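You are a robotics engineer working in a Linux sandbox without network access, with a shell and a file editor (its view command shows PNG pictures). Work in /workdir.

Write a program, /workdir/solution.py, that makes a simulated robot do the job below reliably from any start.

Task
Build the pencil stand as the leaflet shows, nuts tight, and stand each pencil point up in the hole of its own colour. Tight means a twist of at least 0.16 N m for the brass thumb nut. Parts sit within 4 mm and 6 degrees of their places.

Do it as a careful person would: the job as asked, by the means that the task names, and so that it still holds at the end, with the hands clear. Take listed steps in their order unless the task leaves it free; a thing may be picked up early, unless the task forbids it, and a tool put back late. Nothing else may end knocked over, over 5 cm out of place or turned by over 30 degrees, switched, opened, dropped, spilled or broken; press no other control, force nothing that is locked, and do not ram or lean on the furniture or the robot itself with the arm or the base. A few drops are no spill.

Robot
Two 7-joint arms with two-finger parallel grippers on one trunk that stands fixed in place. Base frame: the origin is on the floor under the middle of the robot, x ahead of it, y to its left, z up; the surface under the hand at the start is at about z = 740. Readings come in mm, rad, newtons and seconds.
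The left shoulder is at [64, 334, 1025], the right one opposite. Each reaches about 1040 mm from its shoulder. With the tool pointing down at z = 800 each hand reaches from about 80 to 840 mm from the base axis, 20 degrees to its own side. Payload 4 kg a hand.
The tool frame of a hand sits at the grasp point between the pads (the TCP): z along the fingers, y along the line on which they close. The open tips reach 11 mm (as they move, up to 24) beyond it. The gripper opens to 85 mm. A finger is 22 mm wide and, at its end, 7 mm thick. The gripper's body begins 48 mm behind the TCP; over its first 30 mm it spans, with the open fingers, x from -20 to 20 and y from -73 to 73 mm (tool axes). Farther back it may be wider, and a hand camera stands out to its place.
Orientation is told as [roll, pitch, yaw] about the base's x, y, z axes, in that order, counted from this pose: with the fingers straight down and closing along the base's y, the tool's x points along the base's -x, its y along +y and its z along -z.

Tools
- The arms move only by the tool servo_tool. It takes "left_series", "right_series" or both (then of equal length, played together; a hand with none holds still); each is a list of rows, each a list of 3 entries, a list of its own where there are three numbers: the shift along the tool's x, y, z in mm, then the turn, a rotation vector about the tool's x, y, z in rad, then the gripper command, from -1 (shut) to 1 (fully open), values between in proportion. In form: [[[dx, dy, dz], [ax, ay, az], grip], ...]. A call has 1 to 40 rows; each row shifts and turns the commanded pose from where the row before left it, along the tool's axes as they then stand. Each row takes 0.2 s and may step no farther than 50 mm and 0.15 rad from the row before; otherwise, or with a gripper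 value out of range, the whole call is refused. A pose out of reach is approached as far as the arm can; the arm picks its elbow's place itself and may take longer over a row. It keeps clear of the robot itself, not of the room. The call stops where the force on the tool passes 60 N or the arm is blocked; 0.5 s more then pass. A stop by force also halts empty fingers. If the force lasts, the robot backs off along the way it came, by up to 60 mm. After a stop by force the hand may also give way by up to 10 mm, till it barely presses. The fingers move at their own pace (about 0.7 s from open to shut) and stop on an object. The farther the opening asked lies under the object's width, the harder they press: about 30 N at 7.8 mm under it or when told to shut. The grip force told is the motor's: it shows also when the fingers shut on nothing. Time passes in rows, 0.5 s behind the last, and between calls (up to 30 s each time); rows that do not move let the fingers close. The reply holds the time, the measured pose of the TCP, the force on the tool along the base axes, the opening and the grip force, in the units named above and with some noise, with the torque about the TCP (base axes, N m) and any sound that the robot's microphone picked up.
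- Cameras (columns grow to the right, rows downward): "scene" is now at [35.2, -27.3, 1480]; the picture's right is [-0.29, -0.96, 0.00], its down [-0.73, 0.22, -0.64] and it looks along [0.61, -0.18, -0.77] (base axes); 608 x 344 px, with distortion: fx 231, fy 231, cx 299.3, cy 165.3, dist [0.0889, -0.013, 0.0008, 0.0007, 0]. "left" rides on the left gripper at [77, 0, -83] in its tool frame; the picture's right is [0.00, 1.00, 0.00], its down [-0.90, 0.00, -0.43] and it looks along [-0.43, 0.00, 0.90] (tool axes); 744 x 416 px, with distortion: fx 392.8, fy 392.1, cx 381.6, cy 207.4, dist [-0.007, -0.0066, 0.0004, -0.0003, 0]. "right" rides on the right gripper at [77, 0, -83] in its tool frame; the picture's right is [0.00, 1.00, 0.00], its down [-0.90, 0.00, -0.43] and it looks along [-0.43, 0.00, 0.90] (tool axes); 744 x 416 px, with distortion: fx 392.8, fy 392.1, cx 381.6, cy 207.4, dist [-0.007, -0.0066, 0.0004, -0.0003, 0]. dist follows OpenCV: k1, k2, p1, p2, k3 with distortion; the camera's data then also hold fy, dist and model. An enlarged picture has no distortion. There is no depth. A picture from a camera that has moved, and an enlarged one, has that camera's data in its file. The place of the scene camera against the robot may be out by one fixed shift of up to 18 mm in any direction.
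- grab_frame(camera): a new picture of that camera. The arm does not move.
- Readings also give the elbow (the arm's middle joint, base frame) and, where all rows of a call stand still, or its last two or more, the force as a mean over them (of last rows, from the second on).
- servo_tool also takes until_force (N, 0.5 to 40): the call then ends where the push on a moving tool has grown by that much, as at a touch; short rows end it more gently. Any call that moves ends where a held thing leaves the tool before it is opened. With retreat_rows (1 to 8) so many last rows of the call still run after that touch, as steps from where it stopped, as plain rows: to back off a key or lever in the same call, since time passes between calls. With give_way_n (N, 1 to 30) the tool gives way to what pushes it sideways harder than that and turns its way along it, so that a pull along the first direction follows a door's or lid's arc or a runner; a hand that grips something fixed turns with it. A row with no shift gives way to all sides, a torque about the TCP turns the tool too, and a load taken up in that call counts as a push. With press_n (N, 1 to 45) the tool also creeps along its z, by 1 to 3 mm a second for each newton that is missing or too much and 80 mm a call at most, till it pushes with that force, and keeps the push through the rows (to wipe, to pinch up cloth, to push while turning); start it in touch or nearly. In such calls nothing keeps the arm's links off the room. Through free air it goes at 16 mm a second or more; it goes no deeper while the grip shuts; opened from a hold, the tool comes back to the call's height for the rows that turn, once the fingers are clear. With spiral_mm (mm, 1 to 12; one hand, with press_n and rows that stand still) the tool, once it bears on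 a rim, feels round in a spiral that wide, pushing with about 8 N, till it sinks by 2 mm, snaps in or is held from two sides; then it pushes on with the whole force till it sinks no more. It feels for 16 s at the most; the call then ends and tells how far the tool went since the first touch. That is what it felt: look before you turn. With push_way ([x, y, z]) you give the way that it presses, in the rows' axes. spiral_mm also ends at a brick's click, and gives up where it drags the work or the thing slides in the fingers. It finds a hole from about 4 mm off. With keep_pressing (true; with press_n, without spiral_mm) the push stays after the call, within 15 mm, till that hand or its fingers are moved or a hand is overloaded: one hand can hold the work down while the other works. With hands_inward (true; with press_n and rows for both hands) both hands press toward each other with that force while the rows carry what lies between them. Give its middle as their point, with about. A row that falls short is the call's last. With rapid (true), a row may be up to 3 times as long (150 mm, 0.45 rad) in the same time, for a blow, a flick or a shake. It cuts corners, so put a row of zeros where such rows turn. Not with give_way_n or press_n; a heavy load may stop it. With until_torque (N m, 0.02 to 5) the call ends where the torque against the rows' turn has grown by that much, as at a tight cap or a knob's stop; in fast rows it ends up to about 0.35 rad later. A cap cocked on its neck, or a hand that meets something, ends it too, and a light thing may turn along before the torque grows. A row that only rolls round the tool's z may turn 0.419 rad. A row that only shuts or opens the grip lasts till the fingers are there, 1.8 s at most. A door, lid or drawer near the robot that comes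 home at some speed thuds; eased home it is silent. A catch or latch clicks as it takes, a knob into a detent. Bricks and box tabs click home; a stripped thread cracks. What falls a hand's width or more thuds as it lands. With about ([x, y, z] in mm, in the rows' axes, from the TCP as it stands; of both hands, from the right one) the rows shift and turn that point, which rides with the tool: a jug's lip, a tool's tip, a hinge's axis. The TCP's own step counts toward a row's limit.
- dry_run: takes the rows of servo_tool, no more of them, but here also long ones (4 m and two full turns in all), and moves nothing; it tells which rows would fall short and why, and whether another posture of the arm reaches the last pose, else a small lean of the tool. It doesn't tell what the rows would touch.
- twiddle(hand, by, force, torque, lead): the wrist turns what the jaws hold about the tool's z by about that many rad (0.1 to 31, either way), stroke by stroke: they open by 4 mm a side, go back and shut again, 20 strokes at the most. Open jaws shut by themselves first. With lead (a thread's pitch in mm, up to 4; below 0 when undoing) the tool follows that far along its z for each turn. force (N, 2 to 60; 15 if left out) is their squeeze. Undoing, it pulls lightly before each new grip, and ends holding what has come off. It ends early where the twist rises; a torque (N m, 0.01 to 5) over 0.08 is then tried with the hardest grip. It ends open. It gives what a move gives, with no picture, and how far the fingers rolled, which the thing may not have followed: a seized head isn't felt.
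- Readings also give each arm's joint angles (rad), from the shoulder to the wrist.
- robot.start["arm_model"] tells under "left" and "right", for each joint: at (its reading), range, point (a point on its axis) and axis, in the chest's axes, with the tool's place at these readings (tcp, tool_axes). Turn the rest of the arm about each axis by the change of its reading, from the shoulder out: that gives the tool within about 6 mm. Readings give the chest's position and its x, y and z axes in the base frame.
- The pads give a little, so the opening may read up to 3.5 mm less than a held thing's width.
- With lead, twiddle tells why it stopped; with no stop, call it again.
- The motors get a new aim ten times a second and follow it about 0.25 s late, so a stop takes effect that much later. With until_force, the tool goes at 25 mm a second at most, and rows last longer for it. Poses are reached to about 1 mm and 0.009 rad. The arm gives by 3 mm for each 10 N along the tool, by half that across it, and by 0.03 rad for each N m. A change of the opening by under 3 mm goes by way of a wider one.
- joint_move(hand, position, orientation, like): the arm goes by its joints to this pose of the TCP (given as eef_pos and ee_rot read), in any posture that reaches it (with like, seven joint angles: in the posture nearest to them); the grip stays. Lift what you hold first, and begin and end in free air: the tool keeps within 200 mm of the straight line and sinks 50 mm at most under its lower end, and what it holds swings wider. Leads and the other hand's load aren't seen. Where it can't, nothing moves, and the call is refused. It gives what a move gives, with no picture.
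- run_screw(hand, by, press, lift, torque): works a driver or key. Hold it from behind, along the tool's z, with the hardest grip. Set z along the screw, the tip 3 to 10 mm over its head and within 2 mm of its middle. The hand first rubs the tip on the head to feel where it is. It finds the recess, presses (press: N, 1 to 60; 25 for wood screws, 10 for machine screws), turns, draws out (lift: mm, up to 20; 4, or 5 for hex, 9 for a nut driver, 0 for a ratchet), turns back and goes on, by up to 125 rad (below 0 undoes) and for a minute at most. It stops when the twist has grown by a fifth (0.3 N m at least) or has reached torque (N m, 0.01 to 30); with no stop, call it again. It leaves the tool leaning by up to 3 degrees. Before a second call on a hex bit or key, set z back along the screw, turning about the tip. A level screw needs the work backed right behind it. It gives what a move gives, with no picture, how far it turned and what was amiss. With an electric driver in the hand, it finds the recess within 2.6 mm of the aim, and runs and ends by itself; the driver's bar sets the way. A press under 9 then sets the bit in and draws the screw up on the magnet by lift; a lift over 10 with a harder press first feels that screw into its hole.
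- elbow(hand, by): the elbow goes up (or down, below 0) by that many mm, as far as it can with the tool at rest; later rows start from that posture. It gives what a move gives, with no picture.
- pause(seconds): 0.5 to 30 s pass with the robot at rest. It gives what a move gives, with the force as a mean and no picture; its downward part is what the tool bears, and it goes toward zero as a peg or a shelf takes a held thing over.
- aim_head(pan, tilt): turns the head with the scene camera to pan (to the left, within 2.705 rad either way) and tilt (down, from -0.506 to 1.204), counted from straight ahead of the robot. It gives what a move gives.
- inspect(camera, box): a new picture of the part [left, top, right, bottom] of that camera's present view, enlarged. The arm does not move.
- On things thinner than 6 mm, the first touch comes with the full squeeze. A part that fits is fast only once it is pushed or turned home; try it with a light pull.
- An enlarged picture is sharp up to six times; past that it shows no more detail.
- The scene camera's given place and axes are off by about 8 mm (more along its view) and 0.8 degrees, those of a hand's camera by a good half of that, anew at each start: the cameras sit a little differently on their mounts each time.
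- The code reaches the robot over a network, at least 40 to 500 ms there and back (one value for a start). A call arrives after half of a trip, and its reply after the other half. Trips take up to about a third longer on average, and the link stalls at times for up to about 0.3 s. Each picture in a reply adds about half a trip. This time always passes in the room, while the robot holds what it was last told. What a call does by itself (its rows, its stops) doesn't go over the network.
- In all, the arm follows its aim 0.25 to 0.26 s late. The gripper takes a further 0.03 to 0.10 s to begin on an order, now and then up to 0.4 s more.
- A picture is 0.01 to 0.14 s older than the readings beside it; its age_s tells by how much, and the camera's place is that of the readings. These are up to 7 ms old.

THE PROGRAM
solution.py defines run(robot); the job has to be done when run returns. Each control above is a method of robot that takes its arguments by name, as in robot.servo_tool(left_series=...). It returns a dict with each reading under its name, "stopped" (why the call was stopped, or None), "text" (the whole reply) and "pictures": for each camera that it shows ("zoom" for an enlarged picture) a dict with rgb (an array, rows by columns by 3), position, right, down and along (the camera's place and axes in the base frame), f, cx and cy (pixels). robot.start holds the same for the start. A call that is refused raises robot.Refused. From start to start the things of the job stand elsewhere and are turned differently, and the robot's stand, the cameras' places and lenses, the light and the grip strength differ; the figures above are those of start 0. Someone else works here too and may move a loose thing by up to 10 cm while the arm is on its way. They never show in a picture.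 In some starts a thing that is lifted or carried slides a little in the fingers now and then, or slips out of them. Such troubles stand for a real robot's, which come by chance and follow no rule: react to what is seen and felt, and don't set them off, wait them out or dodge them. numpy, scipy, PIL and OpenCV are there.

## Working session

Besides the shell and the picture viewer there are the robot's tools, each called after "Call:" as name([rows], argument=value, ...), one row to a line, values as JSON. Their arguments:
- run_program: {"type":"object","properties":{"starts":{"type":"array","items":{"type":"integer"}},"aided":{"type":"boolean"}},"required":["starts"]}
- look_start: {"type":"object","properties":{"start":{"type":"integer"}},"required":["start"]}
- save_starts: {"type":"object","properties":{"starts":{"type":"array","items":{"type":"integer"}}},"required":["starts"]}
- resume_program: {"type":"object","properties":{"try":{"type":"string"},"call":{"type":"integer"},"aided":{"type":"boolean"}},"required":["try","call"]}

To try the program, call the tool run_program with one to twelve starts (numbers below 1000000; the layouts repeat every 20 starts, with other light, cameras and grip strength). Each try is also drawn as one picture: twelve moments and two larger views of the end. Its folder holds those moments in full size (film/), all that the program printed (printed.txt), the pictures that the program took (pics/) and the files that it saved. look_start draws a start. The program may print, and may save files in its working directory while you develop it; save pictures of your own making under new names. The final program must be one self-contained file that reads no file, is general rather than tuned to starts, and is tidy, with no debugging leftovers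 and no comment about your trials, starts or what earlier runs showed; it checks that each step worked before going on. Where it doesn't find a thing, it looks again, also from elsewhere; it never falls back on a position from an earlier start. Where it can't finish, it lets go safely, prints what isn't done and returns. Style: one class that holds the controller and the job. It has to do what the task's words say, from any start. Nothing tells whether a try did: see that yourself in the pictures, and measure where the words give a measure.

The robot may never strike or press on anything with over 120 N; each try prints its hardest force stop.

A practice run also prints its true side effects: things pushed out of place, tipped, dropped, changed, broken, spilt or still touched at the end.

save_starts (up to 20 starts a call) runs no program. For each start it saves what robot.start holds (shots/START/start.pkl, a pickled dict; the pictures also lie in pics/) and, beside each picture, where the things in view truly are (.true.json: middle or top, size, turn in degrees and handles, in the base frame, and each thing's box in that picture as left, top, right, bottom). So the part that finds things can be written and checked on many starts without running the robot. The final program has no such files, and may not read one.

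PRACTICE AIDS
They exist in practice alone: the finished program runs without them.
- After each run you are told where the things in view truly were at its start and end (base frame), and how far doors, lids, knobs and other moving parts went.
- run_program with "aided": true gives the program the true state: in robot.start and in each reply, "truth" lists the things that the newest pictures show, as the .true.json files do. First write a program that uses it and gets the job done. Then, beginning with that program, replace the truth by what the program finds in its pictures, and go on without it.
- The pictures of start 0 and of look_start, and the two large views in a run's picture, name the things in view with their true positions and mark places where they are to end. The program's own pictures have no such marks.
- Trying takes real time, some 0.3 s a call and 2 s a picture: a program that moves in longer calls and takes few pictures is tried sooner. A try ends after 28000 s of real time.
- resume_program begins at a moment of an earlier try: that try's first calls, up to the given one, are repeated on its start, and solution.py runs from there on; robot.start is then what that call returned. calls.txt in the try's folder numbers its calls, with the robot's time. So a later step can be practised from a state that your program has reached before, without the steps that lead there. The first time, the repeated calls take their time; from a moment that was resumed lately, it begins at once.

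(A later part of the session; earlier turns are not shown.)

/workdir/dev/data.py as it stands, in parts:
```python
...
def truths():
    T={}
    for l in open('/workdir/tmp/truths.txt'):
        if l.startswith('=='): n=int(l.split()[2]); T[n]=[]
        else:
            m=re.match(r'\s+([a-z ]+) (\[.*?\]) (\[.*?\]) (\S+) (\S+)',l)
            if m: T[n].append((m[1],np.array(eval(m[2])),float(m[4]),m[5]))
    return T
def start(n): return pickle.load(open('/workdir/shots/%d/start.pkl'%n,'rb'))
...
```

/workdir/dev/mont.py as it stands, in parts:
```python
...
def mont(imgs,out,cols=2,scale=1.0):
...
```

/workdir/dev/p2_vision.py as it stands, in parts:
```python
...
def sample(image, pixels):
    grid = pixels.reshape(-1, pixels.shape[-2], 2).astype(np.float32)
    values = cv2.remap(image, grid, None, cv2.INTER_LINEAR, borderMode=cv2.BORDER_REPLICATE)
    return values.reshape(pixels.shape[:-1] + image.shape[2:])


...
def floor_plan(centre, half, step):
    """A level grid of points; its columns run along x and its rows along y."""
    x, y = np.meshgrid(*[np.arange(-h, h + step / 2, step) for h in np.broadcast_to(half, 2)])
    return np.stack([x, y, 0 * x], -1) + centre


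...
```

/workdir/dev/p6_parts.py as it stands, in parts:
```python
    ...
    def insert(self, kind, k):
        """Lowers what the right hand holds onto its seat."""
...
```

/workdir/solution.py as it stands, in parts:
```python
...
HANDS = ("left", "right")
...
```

```bash
cd /workdir; cat dev/p6_parts.py dev/harness.py dev/tail_parts.py dev/lib.py dev/data.py dev/ed.py dev/lg.py dev/pm.py; cat tmp/t7.py tmp/t8.py tmp/t9.py
```

```text
    # Handling parts

    def placing(self, held, goals, points, margin=5.0):
        """The easiest free pose of the right hand that sets what it holds on one of the goals."""
        shoulder, gap = self.shoulder["right"], WIDTH[held.kind] + 8
        options = [(strain(shoulder, p, R) + goal.cost, p, R, goal) for goal in goals for p, R in poses_for(held, goal)
                   if R[2, 2] < -0.4 and (goal.drop == 0 or held.kind != "nut" or R[2, 2] < -0.999)]
        for _, p, R, goal in sorted(options, key=itemgetter(0)):
            if (min(reach(shoulder, q, R) for q in (p, p + (goal.drop + 15) * UP)) > margin
                    and lowest(p, R, gap) > TABLE + 1 and clearance(points, p, R, gap) > 0.5):
                return p, R, goal
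        return None

    def gripping(self, part, goals):
        """The easiest grip on the part that also lets the hand set it on one of the goals."""
        shoulder, things = self.shoulder["right"], self.obstacles(but=part)
        options = sorted(((cost + strain(shoulder, p, R) / 2, p, R, top) for cost, p, R, top in grips_on(part)
                          if lowest(p, R, WIDTH[part.kind]) > TABLE + 1 and reach(shoulder, p, R) > 7),
                         key=itemgetter(0))
        hopeless = set()
        for spare, room in ((12, 6), (7, 1.5)):
            gap = WIDTH[part.kind] + spare
            for _, p, R, top in options:
                held = in_tool(top, p, R)
                key = tuple(np.round(np.r_[held.at, 50 * held.axis, 50 * getattr(held, "red", UP)]))
                if key in hopeless or clearance(self.ground, p, R, gap) < 1.2 or any(
                        clearance(things, p - back * R[:, 2], R, gap) < room for back in (0, 15, 35)):
                    continue
                if self.placing(held, goals, things, 8):
                    return p, R, gap, top
                hopeless.add(key)
        return None

    def rests_for(self, part):
        """Free places within easy reach where the part can be set down, upright if possible."""
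        points = np.vstack([self.obstacles(but=part), self.ground])
        grid = floor_plan(np.array([520, -200, TABLE]), (110, 280), 20.0).reshape(-1, 3)
        free = cKDTree(points[:, :2]).query(grid[:, :2])[0] - RADIUS[part.kind]
        far = np.linalg.norm((grid - self.shoulder["right"])[:, :2], axis=1)
        cost = 8 * np.maximum(70 - free, 0) + np.abs(far - 520) + 0.2 * np.linalg.norm(grid - part.at, axis=1)
        spot = grid[cost.argmin()]
        if part.kind == "ring":
            return [[part_at("ring", spot + 4 * UP, red=level(rad(a)), drop=0, cost=0) for a in range(0, 360, 30)]]
        home = bearing(self.shoulder["right"] - spot)
        return [[part_at(part.kind, spot + LENGTH[part.kind] / 2 * UP, drop=0, cost=0)],
                [part_at(part.kind, spot + RADIUS[part.kind] * UP, level(home + rad(a)), drop=0, cost=abs(a))
                 for a in range(-90, 91, 30)]]

    def pick(self, part, p, R, gap, top):
        """Takes the part with the right hand and lifts it."""
        self.gap["right"] = gap
        self.travel(right=(p - 35 * R[:, 2], R))
        view = self.look("right", part.at, math.hypot(RADIUS[part.kind], LENGTH[part.kind] / 2) + 10)
        seen, share = fit_part([view], top, (2, 2, 0.01), 1e-4, (2, 1, 0.6))
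        log("SEEN", seen, share, seen.at - part.at)
        if share < 0.25 or norm(seen.at - part.at) > 3:
            raise RuntimeError(f"the {part.kind} has moved")
        p = p + (seen.at - part.at) / 2
        self.settle("right", p - 25 * R[:, 2], R)
        if self.feel("right", p - self.aim["right"][0], 6) and norm(p - self.pose("right")[0]) > 2.5:
            q, R = self.pose("right")
            tips = [q + R @ [x, side * (gap / 2 + 4), fingertip(gap)] for x in (-6, 6) for side in (-1, 1)]
            self.ground = np.vstack([self.ground] + tips)
            self.shift("right", -30 * R[:, 2])
            raise RuntimeError(f"a finger touched something beside the {part.kind}")
        width = self.grip("right", 0)
        if not -4 < width - WIDTH[part.kind] < 2:
            self.grip("right", gap)
            self.shift("right", -30 * R[:, 2])
            raise RuntimeError(f"the fingers did not close on the {part.kind}")
        held = in_tool(altered(seen, at=(seen.at + part.at) / 2), *self.pose("right"))
        held.at[1] = math.copysign(44, held.at[1]) if part.kind == "ring" else 0
        self.held["right"] = held
        self.loose = [other for other in self.loose if other is not part]
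        self.shift("right", 25 * UP)
        log("HELD", held)

    def release(self, hand):
        """Lets go and draws the fingers back; returns the part where it was left."""
        part = self.load(hand)
        self.held[hand] = None
        self.grip(hand, WIDTH[part.kind] + 8)
        self.shift(hand, -30 * self.aim[hand][1][:, 2], 15)
        return part

    def set_down(self, goals):
        p, R, goal = self.placing(self.held["right"], goals, self.obstacles())
        self.travel(right=(p + 15 * UP, R))
        self.settle("right", p + 10 * UP, R)
        self.feel("right", -22 * UP, 3, 2.5)
        self.release("right")
        self.loose.append(goal)
        return goal

    def fetch(self, kind, goals):
        """Gets a part of this kind into the right hand, in a grip that suits one of the goals."""
        parts = [part for part in self.loose if part.kind == kind]
        if not parts:
            raise RuntimeError(f"no {kind} is to be seen")
        part = min(parts, key=lambda part: norm(part.at - self.base[:3]))
        for _ in range(4):
            self.examine(part)
            grip = self.gripping(part, goals)
            if grip:
                return self.pick(part, *grip)
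            for rests in self.rests_for(part):
                grip = self.gripping(part, rests)
                if grip:
                    break
            else:
                raise RuntimeError(f"the {kind} cannot be gripped where it is")
            self.pick(part, *grip)
            part = self.set_down(rests)
        raise RuntimeError(f"the {kind} cannot be brought upright")

    def seats(self, kind, k):
        """Where the k-th part of this kind belongs, and through what drop it gets there."""
        centre, foot = self.base[:3], studs_of(self.base)[k % 3]
        if kind == "ring":
            near = unit(self.shoulder["right"] - centre)
            reds = [level(self.base[3] + rad(a)) for a in (0, 120, 240)]
            return [part_at(kind, centre + 54 * UP, red=red, drop=16, cost=-30 * red @ near) for red in reds]
        at, drop = {"spacer": (foot + 25 * UP, 66), "nut": (foot + 64.5 * UP, 8), "cup": (centre + 42.5 * UP, 58)}[kind]
        return [part_at(kind, at, drop=drop, cost=0)]

    def check_load(self, view):
        """Corrects how the right hand holds its load, by a picture from its own camera."""
        seen, share = fit_part([view], self.load("right"), 2, 0.03, (4, 2, 1, 0.6))
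        log("LOAD", share, in_tool(seen, *self.pose("right")), self.held["right"])

    def seating(self, kind, k):
        way = self.placing(self.held["right"], self.seats(kind, k), self.obstacles())
        if not way:
            raise RuntimeError(f"the {kind} cannot be seated in this grip")
        return way

    def insert(self, kind, k):
        """Lowers what the right hand holds onto its seat."""
        view = None
        while not view:
            p, R, goal = self.seating(kind, k)
            self.travel(right=(p + (goal.drop + 12) * UP, R))
            view = self.look("right", self.load("right").at, 80) if kind == "ring" else self.check_stand()
        self.check_load(view)
        p, R, goal = self.seating(kind, k)
        self.settle("right", p + (goal.drop + 5) * UP, R, end_of(self.held["right"], -1))

        def left():
            return self.load("right").at[2] - goal.at[2]

        log("ABOVE", self.load("right").at - goal.at)
        touched = self.feel("right", -11 * UP, 3, 2.0)
        log("TOUCH", touched, self.load("right").at - goal.at)
        if touched and left() > goal.drop - 2.5:
            self.play({"right": [self.aim["right"]]}, press_n=8, spiral_mm=4, push_way=(R.T @ -UP).round(4).tolist())
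            log("SPIRAL", self.load("right").at - goal.at)
        elif kind != "nut":
            if left() > 12:
                self.feel("right", (6 - left()) * UP, 8)
            self.feel("right", -(left() + 5) * UP, 4, 1.5)
            log("TOUCH", self.load("right").at - goal.at)
        if kind != "nut" and left() > 3:
            self.shift("right", (goal.drop + 12 - left()) * UP)
            raise RuntimeError(f"the {kind} did not go home")
        return goal

    def fit(self, kind, k):
        self.fetch(kind, self.seats(kind, k))
        goal = self.insert(kind, k)
        if kind == "nut":
            for _ in range(3):
                self.now = self.robot.twiddle(hand="right", by=31, force=15, torque=0.22, lead=1.0)
                log("TWIDDLE", self.load("right").at - goal.at)
                if self.now["stopped"]: break
            self.aim["right"] = self.pose("right")
        self.release("right")
        self.built.append(goal)
        self.check_stand()

    def recover(self, trial):
        """Puts down what is still held, and looks the work over anew."""
        held = self.held["right"]
        if held:
            self.set_down(sum(self.rests_for(self.load("right")), []))
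        self.gap = dict.fromkeys(HANDS, 85.0) if self.pose("right")[0][2] > 900 else self.gap
        self.take_stock(self.overview(trial))
        log(self.loose)
        self.park("left")

    def persist(self, step, *args):
        for trial in range(5):
            try:
                return step(*args)
            except RuntimeError as trouble:
                print(f"Trying again: {trouble}.")
                self.recover(trial)
        raise RuntimeError("too many troubles")

import pickle, time, traceback
LOG = open("log.txt", "w")
def log(*a):
    LOG.write(" ".join(str(np.round(x, 2)) if isinstance(x, (np.ndarray, float)) else show(x) for x in a) + "\n"); LOG.flush()
def show(x):
    if isinstance(x, Item) and hasattr(x, "kind"):
        return "<%s %s %s %s>" % (getattr(x, "colour", "") + x.kind, x.at.round(1), x.axis.round(3), round(getattr(x, "score", 0), 2))
    if isinstance(x, (list, tuple)): return "[" + ", ".join(show(y) for y in x) + "]"
    if isinstance(x, np.ndarray): return str(x.round(2)) if x.size < 7 else "R(z=%s,x=%s)" % (x[:, 2].round(2), x[:, 0].round(2)) if x.shape == (3, 3) else "arr%s" % (x.shape,)
    if isinstance(x, Item): return "view"
    if isinstance(x, float): return "%.2f" % x
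    return str(x)[:300]
np.set_printoptions(suppress=True, linewidth=200)
class Spy:
    def __init__(s, robot): s.robot = robot; s.start = robot.start; s.n = 0; s.Refused = robot.Refused; s.truth = {}
    def __getattr__(s, name):
        def call(**k):
            r = getattr(s.robot, name)(**k); s.n += 1
            hands = [h for h in HANDS if h + "_series" in k or k.get("hand") == h]
            opts = {a: (len(b) if "series" in a else b) for a, b in k.items()}
            std = ("eef_pos", "ee_rot", "contact_force", "torque", "grip_width", "finger_force", "joint angles", "elbow", "chest", "head pan", "joints allow", "mean force")
            extra = {a: b for a, b in r.items() if a not in ("text", "pictures", "truth", "time") and not any(t in a for t in std) and b is not None}
            log("  #%d t=%.1f" % (s.n, r.get("time", 0)), name, opts, *["%s p=%s F=%s T=%s w=%s ff=%s j=%s" % (h, r[h + "_eef_pos"], r[h + "_contact_force"], r[h + "_torque"], r[h + "_grip_width"], r[h + "_finger_force"], np.round(r[h + "_joint angles"], 1).tolist()) for h in hands if h + "_eef_pos" in r], str(extra) if extra else "")
            if name in ("twiddle",) or "spiral_mm" in k: LOG.write("     TEXT " + " | ".join(l for l in r["text"].split("\n") if not l.startswith(("left_", "right_", "chest", "head", "time", "left joints", "right joints")))[:700] + "\n")
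            return r
        return call
def trace(names, funcs=()):
    def wrapm(name, f, skip):
        def g(*a, **k):
            if skip: log(">", name, show(a[skip:]), show(list(k.items())) if k else "")
            try: r = f(*a, **k)
            except RuntimeError as e:
                log("!", name, e); raise
            if r is not None: log("<", name, show(r))
            return r
        return g
    for name in names: setattr(PencilStand, name, wrapm(name, getattr(PencilStand, name), 1))
    for name in funcs: globals()[name] = wrapm(name, globals()[name], 0)
def dump(job, name="state.pkl"):
    pickle.dump({k: v for k, v in vars(job).items() if k not in ("robot",)}, open(name, "wb"))

trace(["examine", "take_stock", "calibrate", "set_base", "fit", "pick", "gripping", "set_down", "release", "insert"], ["find_parts", "fit_wheel"])
def run(robot):
    job = PencilStand(Spy(robot))
    try:
        views = job.calibrate()
        job.take_stock(views)
        log(job.loose); dump(job)
        for kind, k in [("spacer", 0), ("spacer", 1), ("spacer", 2), ("ring", 0), ("nut", 0), ("nut", 1), ("nut", 2), ("cup", 0)]:
            job.persist(job.fit, kind, k)
            dump(job, "state_%d.pkl" % job.robot.n)
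        job.look_from("right", job.base[:3] + 50 * UP, 80, (60, 50, 250), (-60, 50, 250))
    except Exception:
        print(traceback.format_exc())
    dump(job); print(len(job.loose), job.now["time"])
import sys,glob
exec(''.join(open(f).read() for f in sorted(glob.glob('/workdir/dev/p[1-4]*_*.py'))))
from data import *; from mont import mont
np.set_printoptions(suppress=True,linewidth=200)
import pickle,glob,json,re,numpy as np
def survey(n):
    d=[g for g in glob.glob('/workdir/runs/0*_start%d/shots.pkl'%n) if g.split('/')[-2][:3] in('009','010','011')][0]
    return pickle.load(open(d,'rb'))
def truths():
    T={}
    for l in open('/workdir/tmp/truths.txt'):
        if l.startswith('=='): n=int(l.split()[2]); T[n]=[]
        else:
            m=re.match(r'\s+([a-z ]+) (\[.*?\]) (\[.*?\]) (\S+) (\S+)',l)
            if m: T[n].append((m[1],np.array(eval(m[2])),float(m[4]),m[5]))
    return T
def start(n): return pickle.load(open('/workdir/shots/%d/start.pkl'%n,'rb'))
import cv2
def runpics(run):
    """call number -> picture dict (with cam)"""
    L=[(int(m[1]),m[2]) for m in re.finditer(r"#(\d+) t=\S+ inspect \{'camera': '(\w+)'",open(run+'/log.txt').read())]
    fs=sorted(glob.glob(run+'/pics/*_zoom.json'),key=lambda f:int(f.split('/')[-1].split('_')[0]))
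    fs=fs[len(fs)-len(L):] if len(fs)>len(L) else fs
    class Lazy(dict):
        def __missing__(s,k):
            if k=='rgb': return cv2.imread(s['file'])[...,::-1].copy()
            raise KeyError(k)
    return {n:Lazy(json.load(open(f)),cam=c,file=f[:-4]+'png') for (n,c),f in zip(L,fs)}
def state(run): return pickle.load(open(run+'/state.pkl','rb'))
def oldviews(n,tag,make_view,distance=300):
    C=pickle.load(open('/workdir/tmp/calib.pkl','rb'))[n][0]
    for c in C.values(): c.bias=np.zeros(3)
    return [make_view(s,C[s['cam']],distance) for s in survey(n) if s['tag']==tag]
def sub(f, old, new):
    p='/workdir/dev/'+f; s=open(p).read()
    assert s.count(old)==1, (f, s.count(old), old[:60])
    open(p,'w').write(s.replace(old,new))
def between(f, a, b, new):
    p='/workdir/dev/'+f; s=open(p).read()
    assert s.count(a)==1, (f, s.count(a), a)
    i=s.index(a); j=s.index(b,i+1) if b else len(s)
    open(p,'w').write(s[:i]+new+s[j:])
import sys,re
# compact log view: lg.py run [from] [to] [regex]
L=open(sys.argv[1]+'/log.txt').read().split('\n')
a=int(sys.argv[2]) if len(sys.argv)>2 else 0; b=int(sys.argv[3]) if len(sys.argv)>3 else 10**9
n=0
for l in L:
    m=re.match(r'\s+#(\d+)',l)
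    if m: n=int(m[1])
    if not a<=n<=b: continue
    if len(sys.argv)>4 and not re.search(sys.argv[4],l): continue
    if l.startswith('      miss') and not (len(sys.argv)>4 and 'miss' in sys.argv[4]): continue
    l=re.sub(r"stopped in row (\d+) \((\w)\w+ hand\): ([^;]*);.*",r"STOP\1\2 \3",l).replace('the force on the tool changed by as much as was asked','force')
    l=re.sub(r"\{'[\d.]+ times; it has[^}]*\}",'',l); l=re.sub(r" T=\[[^\]]*\]",'',l) if 'twiddle' not in l else l
    l=l.replace('servo_tool ','').replace("_series'",'').replace("'",'').replace(', ',',').replace('t=0.0 ','').replace('  ',' ')
    print(l[:420])
import sys,cv2
sys.path.insert(0,'/workdir/dev'); from mont import mont; from data import runpics
# pm.py run calls(a-b,c,..) cols scale : montage of the run's pictures (by call number)
P=runpics(sys.argv[1]); out=[]
for part in sys.argv[2].split(','):
    a,b=(part.split('-')*2)[:2]
    for n in P:
        if int(a)<=n<=int(b):
            im=P[n]['rgb']; cv2.putText(im,str(n),(5,25),0,.9,(255,255,0),2); out.append(im)
mont(out,'/workdir/tmp/m.png',int(sys.argv[3]),float(sys.argv[4]))
import sys,time,re; sys.path.insert(0,'dev')
from lib import *
T=truths()
order='teal brown orange white green purple black red blue grey yellow pink'.split()
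def true_pencils(n):
    P={t[0].split()[1]:part_at('pencil',t[1],level(rad(t[2]+180))) for t in T[n] if 'pencil' in t[0]}
    if 'brown' not in P and 'teal' in P and 'orange' in P: P['brown']=part_at('pencil',(P['teal'].at+P['orange'].at)/2,P['teal'].axis)
    if 'black' not in P and 'purple' in P and 'red' in P: P['black']=part_at('pencil',(P['purple'].at+P['red'].at)/2,-P['red'].axis)
    return P
if __name__=='__main__':
  cols={c:[] for c in order+['wood','tray']}; strips=[]
  for n in range(20):
    P=true_pencils(n); V=oldviews(n,'tray',make_view)
    if n==0: print([(eye(v).round(),sight(v)[:,2].round(2)) for v in V], {k:len(true_pencils(k)) for k in range(20)})
    for v in V:
        row=[]
        for c in order:
            if c not in P: continue
            p=P[c]; s=np.cross(UP,p.axis)
            g=p.at+np.arange(-60,60)[:,None,None]*p.axis+np.arange(-2.5,3,1)[None,:,None]*s
            px=project(v,g); ok=inside(v,px)&(sample(v.clear,px)>0)
            if ok.mean()>.7: cols[c].append(np.median(sample(balanced(v),px)[ok],0)); cols['tray'].append(np.median(sample(balanced(v),project(v,g+12*s))[ok],0))
            g=p.at+np.arange(73,77)[:,None,None]*p.axis+np.arange(-1,1.5,1)[None,:,None]*s; px=project(v,g)
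            if (inside(v,px)&(sample(v.clear,px)>0)).all() and c not in('brown','black'): cols['wood'].append(np.median(sample(balanced(v),px).reshape(-1,3),0))
            g=p.at+np.arange(-100,100,.33)[None,:,None]*p.axis+np.arange(-8,8,.33)[:,None,None]*s
            row.append(np.uint8(np.clip(sample(balanced(v),project(v,g)),0,255)))
        if n in(3,11) and v is V[1] or n==17 and v is V[0]: strips.append(np.vstack(row))
  for c,a in cols.items():
    a=np.array(a); print(c,len(a),np.percentile(a,5,0).round(),np.median(a,0).round(),np.percentile(a,95,0).round(), (a/a.sum(1,keepdims=True)).std(0).round(3))
  mont(strips,'tmp/m.png',3,.85)
import sys,time,re; sys.path.insert(0,'dev'); sys.path.insert(0,'tmp')
from lib import *
from t7 import true_pencils
import lib; exec(open("dev/p3b_pencils.py").read().replace("(4, 12, 20, 30)","(20,)").replace("pencil, 4, 0.06","pencil, (4,4,.1), 0.02").replace("TABLE + 12","TABLE+20"),vars(lib)); find_pencils=lib.find_pencils
for n in map(int,sys.argv[1:]):
    P=true_pencils(n); V=oldviews(n,'tray',make_view); c=np.mean([p.at for p in P.values()],0)
    t=time.time(); F=find_pencils(V,c,(130,190)); N=name_pencils(F,list(LACQUERS)); t=time.time()-t
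    E=np.array([[(p.at-P[p.colour].at)@P[p.colour].axis,(p.at-P[p.colour].at)@np.cross(UP,P[p.colour].axis),p.at[2]-760,math.degrees(norm(swing(p.axis,P[p.colour].axis)))] for p in N])
    print(n,len(F),len(N),round(t,1),'min',E.min(0).round(1),'max',E.max(0).round(1),'scores',np.sort([p.score for p in F]).round(2)[:4],max(round(float(colour_gap(p.lacquer,LACQUERS[p.colour])),2) for p in N),set(LACQUERS)-{p.colour for p in N} or '')
import sys; sys.argv=sys.argv[:1]; sys.path.insert(0,'tmp')
from t8 import *
n=0;P=true_pencils(n); V=oldviews(n,'tray',make_view); c=np.mean([p.at for p in P.values()],0)
for b in lib.find_bars(V[1],c,(130,190)):
    p=lib.fit_pencil(V,b); k=min(P,key=lambda k:norm(P[k].at-p.at))
    print(b.at.round(),b.axis.round(2),round(b.score,2),'->',k,(p.at-P[k].at).round(1),round(p.axis@P[k].axis,2),round(p.score,2),round(lib.fit_ends(V,p,6)[1],2),p.lacquer.round())
```

```bash
cd /workdir; cat dev/kin.py; python3 - <<'E'
import sys; sys.path.insert(0,'dev')
from lib import *
s=start(0); print(s.keys()); 
for h in HANDS: print(h, s['arm_model'][h]['range'])
T=truths()
for n in range(20):
    P=[t for t in T[n] if 'pencil' in t[0]]; b=[t for t in T[n] if 'base' in t[0]]
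    print(n, np.mean([p[1] for p in P],0).round(), [p[2] for p in P if 'red' in p[0]], b[0][1], [ (t[0],t[1].round().tolist()) for t in T[n] if 'ring' in t[0] or 'leaf' in t[0]])
E
```

```text
import numpy as np, math, pickle
from scipy.spatial.transform import Rotation as Rot
def rot(axis, a):
    x,y,z=axis; c,s=math.cos(a),math.sin(a); C=1-c
    return np.array([[c+x*x*C,x*y*C-z*s,x*z*C+y*s],[y*x*C+z*s,c+y*y*C,y*z*C-x*s],[z*x*C-y*s,z*y*C+x*s,c+z*z*C]])
def tool(head, lean=0.0):
    c,s,cl,sl=math.cos(head),math.sin(head),math.cos(lean),math.sin(lean)
    z=np.array([sl*c,sl*s,-cl]); x=np.array([cl*c,cl*s,sl])
    return np.c_[x,np.cross(z,x),z]
class Arm:
    def __init__(s,start,h):
        m=start['arm_model'][h]; C=np.array(start['chest position'])
        s.q0=np.array(m['at']); s.pt=np.array(m['point'])+C; s.ax=np.array(m['axis']); s.ax/=np.linalg.norm(s.ax,axis=1)[:,None]
        s.tcp=np.array(m['tcp'])+C; s.R=np.array(m['tool_axes']).T; s.lim=np.array(m['range'])
    def fk(s,q):
        R=np.eye(3); t=np.zeros(3); P=[];A=[]
        for i in range(7):
            P.append(R@s.pt[i]+t); A.append(R@s.ax[i])
            Q=rot(s.ax[i],q[i]-s.q0[i]); t=R@(s.pt[i]-Q@s.pt[i])+t; R=R@Q
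        return R@s.tcp+t,R@s.R,np.array(P),np.array(A)
    def ik(s,p,R,q,n=60):
        q=np.array(q,float)
        for _ in range(n):
            x,X,P,A=s.fk(q)
            e=np.r_[(p-x)/300,Rot.from_matrix(R@X.T).as_rotvec()]
            if np.linalg.norm(e)<1e-3: return q,True
            J=np.r_[np.cross(A,x-P).T/300,A.T]
            d=J.T@np.linalg.solve(J@J.T+1e-3*np.eye(6),e)
            d*=min(1,0.3/np.abs(d).max())
            q=np.clip(q+d,s.lim[:,0],s.lim[:,1])
        return q,False
if __name__=='__main__':
    st=pickle.load(open('shots/0/start.pkl','rb'))
    a=Arm(st,'right')
    P=a.pt; print(np.linalg.norm(P[3]-P[1]),np.linalg.norm(P[5]-P[3]),np.linalg.norm(a.tcp-P[5]))
    q0=np.array([0.145,0.562,-0.182,1.424,0.106,1.169,-0.48])
    print(a.fk(q0)[:2])
    for z in (770,830,900,1000,1090):
        for lean in (0,10,25,45):
            q=q0
            for x in range(500,1100,5):
                q,ok=a.ik(np.array([x,-334,z]),tool(0,math.radians(lean)),q)
                if not ok: break
            print(z,lean,x-64,q.round(2))
dict_keys(['stopped', 'text', 'time', 'left_eef_pos', 'left_ee_rot', 'left_contact_force', 'left_torque', 'left_grip_width', 'left_finger_force', 'left_joint angles', 'left_elbow', 'right_eef_pos', 'right_ee_rot', 'right_contact_force', 'right_torque', 'right_grip_width', 'right_finger_force', 'right_joint angles', 'right_elbow', 'chest position', 'chest axes', 'head pan, tilt', 'pictures', 'arm_model'])
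left [[-3.05433, 3.05433], [-2.19911, 2.19911], [-3.05433, 3.05433], [0.03491, 2.53073], [-3.05433, 3.05433], [-2.04204, 2.04204], [-3.05433, 3.05433]]
right [[-3.05433, 3.05433], [-2.19911, 2.19911], [-3.05433, 3.05433], [0.03491, 2.53073], [-3.05433, 3.05433], [-2.04204, 2.04204], [-3.05433, 3.05433]]
0 [ 686. -480.  760.] [175.0] [ 612. -211.  786.] [('colour wheel ring', [630.0, 168.0, 764.0])]
1 [ 602. -498.  760.] [178.0] [ 649. -204.  786.] [('colour wheel ring', [589.0, 161.0, 764.0])]
2 [ 607. -468.  760.] [-178.0] [ 579. -179.  786.] [('colour wheel ring', [588.0, 160.0, 764.0])]
3 [ 598. -468.  760.] [179.0] [ 507. -203.  786.] [('colour wheel ring', [589.0, 155.0, 764.0])]
4 [ 594. -502.  760.] [175.0] [ 564. -196.  786.] [('colour wheel ring', [588.0, 160.0, 764.0])]
5 [ 611. -496.  760.] [166.0] [ 616. -191.  786.] [('colour wheel ring', [596.0, 159.0, 764.0])]
6 [ 674. -503.  760.] [176.0] [ 617. -208.  786.] [('colour wheel ring', [638.0, 160.0, 764.0])]
7 [ 609. -488.  760.] [-179.0] [ 569. -206.  786.] [('colour wheel ring', [588.0, 160.0, 764.0])]
8 [ 635. -488.  760.] [-176.0] [ 645. -187.  786.] [('colour wheel ring', [588.0, 160.0, 764.0])]
9 [ 639. -488.  760.] [-177.0] [ 583. -191.  786.] [('colour wheel ring', [577.0, 152.0, 764.0])]
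10 [ 594. -476.  760.] [-179.0] [ 578. -190.  786.] [('colour wheel ring', [588.0, 160.0, 764.0])]
11 [ 613. -550.  760.] [180.0] [ 516. -239.  786.] [('colour wheel ring', [597.0, 107.0, 764.0])]
12 [ 594. -492.  760.] [-179.0] [ 557. -196.  786.] [('colour wheel ring', [588.0, 160.0, 764.0])]
13 [ 620. -600.  760.] [177.0] [ 656. -305.  786.] [('colour wheel ring', [588.0, 60.0, 764.0])]
14 [ 677. -502.  760.] [-177.0] [ 502. -199.  786.] [('colour wheel ring', [638.0, 160.0, 764.0])]
15 [ 611. -505.  760.] [174.0] [ 670. -212.  786.] [('colour wheel ring', [588.0, 160.0, 764.0])]
16 [ 642. -484.  760.] [178.0] [ 626. -209.  786.] [('colour wheel ring', [638.0, 160.0, 764.0])]
17 [ 637. -475.  760.] [-173.0] [ 573. -173.  786.] [('colour wheel ring', [608.0, 158.0, 764.0])]
18 [ 611. -482.  760.] [-173.0] [ 577. -209.  786.] [('colour wheel ring', [585.0, 199.0, 764.0])]
19 [ 617. -546.  760.] [-168.0] [ 564. -239.  786.] [('colour wheel ring', [620.0, 134.0, 764.0])]
```

View /workdir/start0/pics/000_scene.png

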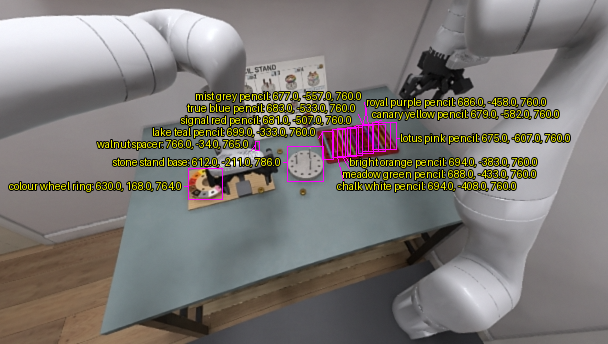

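```bash
cd /workdir; cat > tmp/t10.py <<'E'
import sys; sys.path.insert(0,'dev')
from lib import *
out=[]
for n in range(20):
    p=start(n)['pictures']['scene']
    g=floor_plan(np.array([550,-150,740.]),(450,800),5.)
    A=np.c_[p['right'],p['down'],p['along']]; q=(g-p['position'])@A
    K=np.array([[p['f'],0,p['cx']],[0,p.get('fy',p['f']),p['cy']],[0,0,1]])
    px=cv2.projectPoints(q.reshape(-1,3),np.zeros(3),np.zeros(3),K,np.array(p['dist'],float))[0].reshape(g.shape[:2]+(2,))
    im=sample(p['rgb'],px).copy()
    im[:,::20]=im[:,::20]*0.6+100*0; im[::20]=im[::20]*0.6
    im[:,40]=(255,255,0)
    out.append(np.ascontiguousarray(im.transpose(1,0,2)[::-1,::-1]))
mont(out,'tmp/m.png',4,1.0)
E
python3 tmp/t10.py
```

```text
(no output)
```

View /workdir/tmp/m.png

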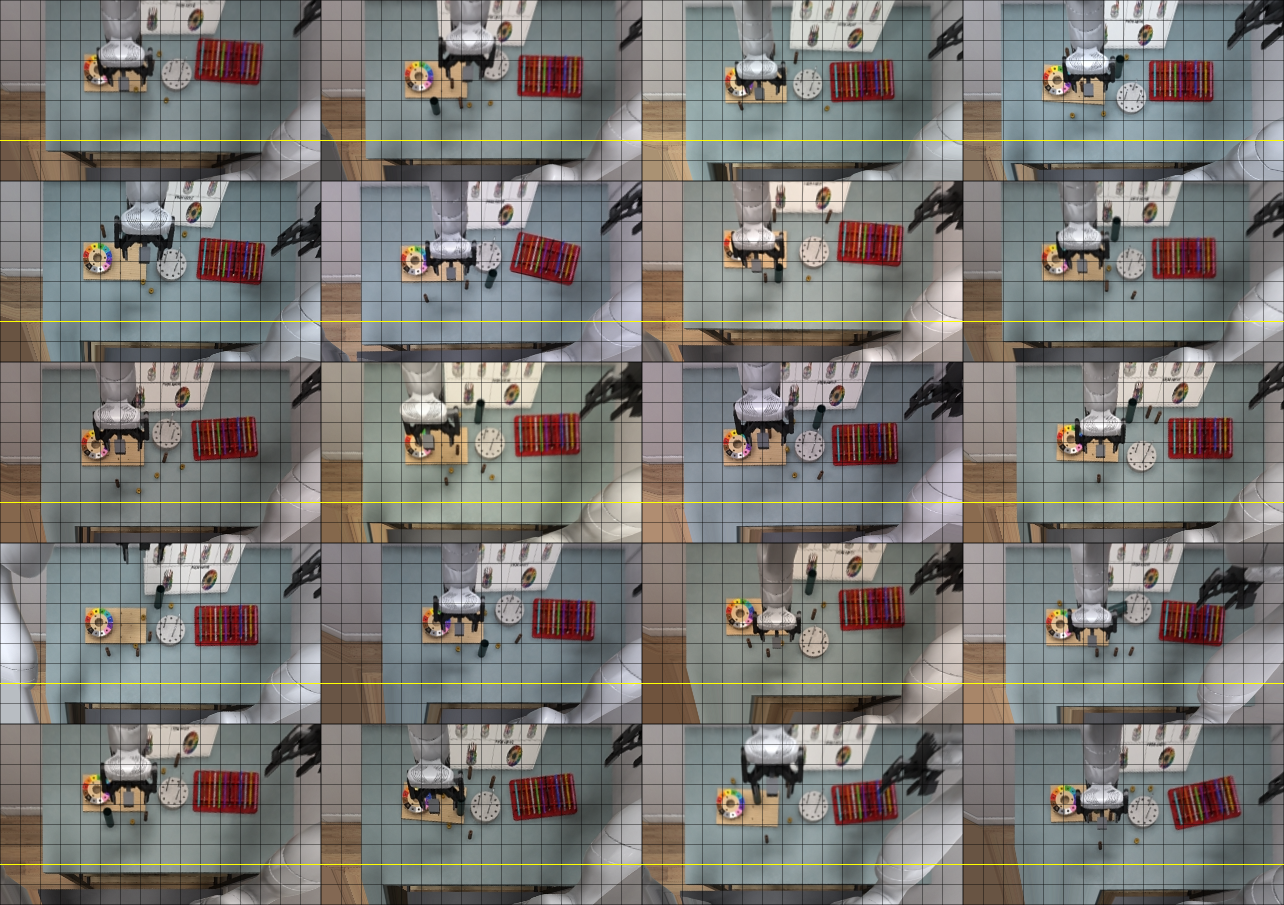

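```bash
cd /workdir; grep -h -A1 "twiddle" runs/016_start0/log.txt | cut -c1-520 | head -24; ls runs/016_start0; tail -30 runs/016_start0/calls.txt | cut -c1-150 | tail -5; python3 dev/lg.py runs/016_start12 0 999 "TOUCH|SPIRAL|ABOVE|STAND"
```

```text
  #157 t=444.2 twiddle {'hand': 'right', 'by': 31, 'force': 15, 'torque': 0.22, 'lead': 1.0} right p=[633.9, -238.6, 854.7] F=[0.5, 0.0, 0.5] T=[0.0, -0.03, 0.04] w=36.7 ff=0.1 j=[0.5, 0.9, 0.8, 1.3, -0.7, 1.2, -2.9] {'fingers rolled': 15.882, 'strokes': 6}
     TEXT fingers rolled: 15.882 | strokes: 6
--
  #158 t=514.5 twiddle {'hand': 'right', 'by': 31, 'force': 15, 'torque': 0.22, 'lead': 1.0} right p=[635.1, -238.4, 852.0] F=[0.7, -0.2, 0.2] T=[0.01, 0.04, 0.01] w=36.4 ff=0.0 j=[0.5, 0.9, 0.8, 1.3, -0.6, 1.2, -2.9] {'fingers rolled': 15.708, 'strokes': 6}
     TEXT fingers rolled: 15.708 | strokes: 6
--
  #159 t=562.5 twiddle {'hand': 'right', 'by': 31, 'force': 15, 'torque': 0.22, 'lead': 1.0} right p=[634.0, -238.4, 852.1] F=[0.1, 0.9, 0.7] T=[-0.04, 0.0, 0.01] w=34.4 ff=0.0 j=[0.2, 0.8, 0.1, 1.3, -0.1, 1.1, -0.7] {'stopped': 'the twist at the wrist rose to the torque asked for', 'fingers rolled': 6.336, 'strokes': 5}
     TEXT fingers rolled: 6.336 | strokes: 5 | stopped: the twist at the wrist rose to the torque asked for
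--
  #192 t=717.1 twiddle {'hand': 'right', 'by': 31, 'force': 15, 'torque': 0.22, 'lead': 1.0} right p=[570.3, -222.7, 848.2] F=[-0.1, -0.1, -0.4] T=[0.02, -0.02, 0.01] w=35.0 ff=0.1 j=[0.6, 0.8, 0.7, 1.6, -0.6, 1.0, -2.1] {'fingers rolled': 15.359, 'strokes': 7}
     TEXT fingers rolled: 15.359 | strokes: 7
--
  #193 t=794.5 twiddle {'hand': 'right', 'by': 31, 'force': 15, 'torque': 0.22, 'lead': 1.0} right p=[569.4, -223.5, 848.4] F=[0.3, -0.6, 0.3] T=[-0.01, 0.0, 0.03] w=35.0 ff=0.0 j=[0.5, 0.7, 0.5, 1.6, -0.4, 0.9, -1.6] {'fingers rolled': 12.671, 'strokes': 8}
     TEXT fingers rolled: 12.671 | strokes: 8
--
  #194 t=865.5 twiddle {'hand': 'right', 'by': 31, 'force': 15, 'torque': 0.22, 'lead': 1.0} right p=[569.0, -223.2, 848.3] F=[-0.3, -0.2, -0.4] T=[0.02, 0.0, -0.01] w=35.0 ff=0.0 j=[0.4, 0.7, 0.3, 1.5, -0.2, 0.9, -1.0] {'stopped': 'the twist at the wrist rose to the torque asked for', 'fingers rolled': 7.732, 'strokes': 10}
     TEXT fingers rolled: 7.732 | strokes: 10 | stopped: the twist at the wrist rose to the torque asked for
--
  #221 t=995.1 twiddle {'hand': 'right', 'by': 31, 'force': 15, 'torque': 0.22, 'lead': 1.0} right p=[609.5, -176.0, 850.7] F=[-0.8, 0.6, -0.2] T=[0.03, -0.03, 0.03] w=33.3 ff=0.1 j=[0.7, 0.9, 0.8, 1.3, -0.7, 1.2, -3.0] {'fingers rolled': 16.057, 'strokes': 6}
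     TEXT fingers rolled: 16.057 | strokes: 6
--
  #222 t=1064.9 twiddle {'hand': 'right', 'by': 31, 'force': 15, 'torque': 0.22, 'lead': 1.0} right p=[609.4, -176.1, 848.1] F=[0.6, -0.1, -0.1] T=[-0.04, 0.02, 0.0] w=33.8 ff=0.1 j=[0.6, 0.9, 0.7, 1.3, -0.6, 1.1, -2.8] {'fingers rolled': 15.533, 'strokes': 6}
     TEXT fingers rolled: 15.533 | strokes: 6
--
calls.txt
film
film.png
log.txt
pics
printed.txt
solution.py
state.pkl
state_100.pkl
state_139.pkl
state_162.pkl
state_205.pkl
state_226.pkl
state_247.pkl
state_40.pkl
state_58.pkl
247 1145.3 s inspect
248 1149.7 s servo_tool
249 1150.0 s inspect
250 1156.5 s servo_tool
251 1156.8 s inspect
STAND 0.73 [ 0.26 -1.26 0.  -0.04]
ABOVE [ 0.93 0.08 70.5 ]
TOUCH False [ 0.13 0.08 59.5 ]
TOUCH [ 0.13 -0.16 -1.3 ]
STAND 0.68 [-0.12 1.4  0.  0.1 ]
STAND 0.7 [-0.1 -0.28 0.  -0.04]
ABOVE [ 0.06 -0.02 70. ]
TOUCH False [-0.74 0.18 59.5 ]
TOUCH [-0.74 0.28 -0.1 ]
STAND 0.7 [ 0.06 0.3  0.  -0.02]
STAND 0.8 [ 0.36 -0.18 0.  0.03]
ABOVE [ 1.03 -0.18 70.6 ]
TOUCH False [ 0.43 0.42 59.6 ]
TOUCH [0.48 0.39 0.19]
STAND 0.73 [-0.49 0.07 0.01 0.01]
ABOVE [ 0.46 0.14 21.14]
TOUCH True [ 0.84 -0.5 14.11]
SPIRAL [ 0.33 -1.24 -1.27]
STAND 0.48 [ 0.86 -0.37 -0.  0.06]
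STAND 0.32 [-0.95 -0.01 -0.  0.05]
ABOVE [ 0.47 0.25 12.8 ]
TOUCH True [0.51 0.36 6. ]
SPIRAL [-4.26 4.97 4.9 ]
STAND 0.18 [ 0.46 -1.26 -0.  -0.11]
FOUND STAND 0.9 0.49 [ 551.35 -188.89 824.85  2.06]
STAND 0.33 [-0.51 -0.31 -0.  0.4 ]
ABOVE [ 0.17 0.27 12.9 ]
TOUCH True [0.37 1.27 7.9 ]
SPIRAL [-0.94 -2.86 4.59]
STAND 0.32 [ 0.22 -1.03 -0.  -2.48]
STAND 0.39 [ 0.2 -1.02 -0.  -0.2 ]
ABOVE [-0.41 0.28 13.55]
TOUCH True [ 0.15 -0.13 8.25]
SPIRAL [-2.09 -0.76 7.54]
STAND 0.38 [-1.7  0.41 -0.  0.28]
STAND 0.38 [ 0.06 0.18 -0.  0.47]
ABOVE [-0.37 0.17 62.7 ]
TOUCH False [-0.22 0.32 51.2 ]
TOUCH [-0.77 0.91 -0. ]
STAND 0.45 [ 0.04 -0.02 -0.  0.05]
```

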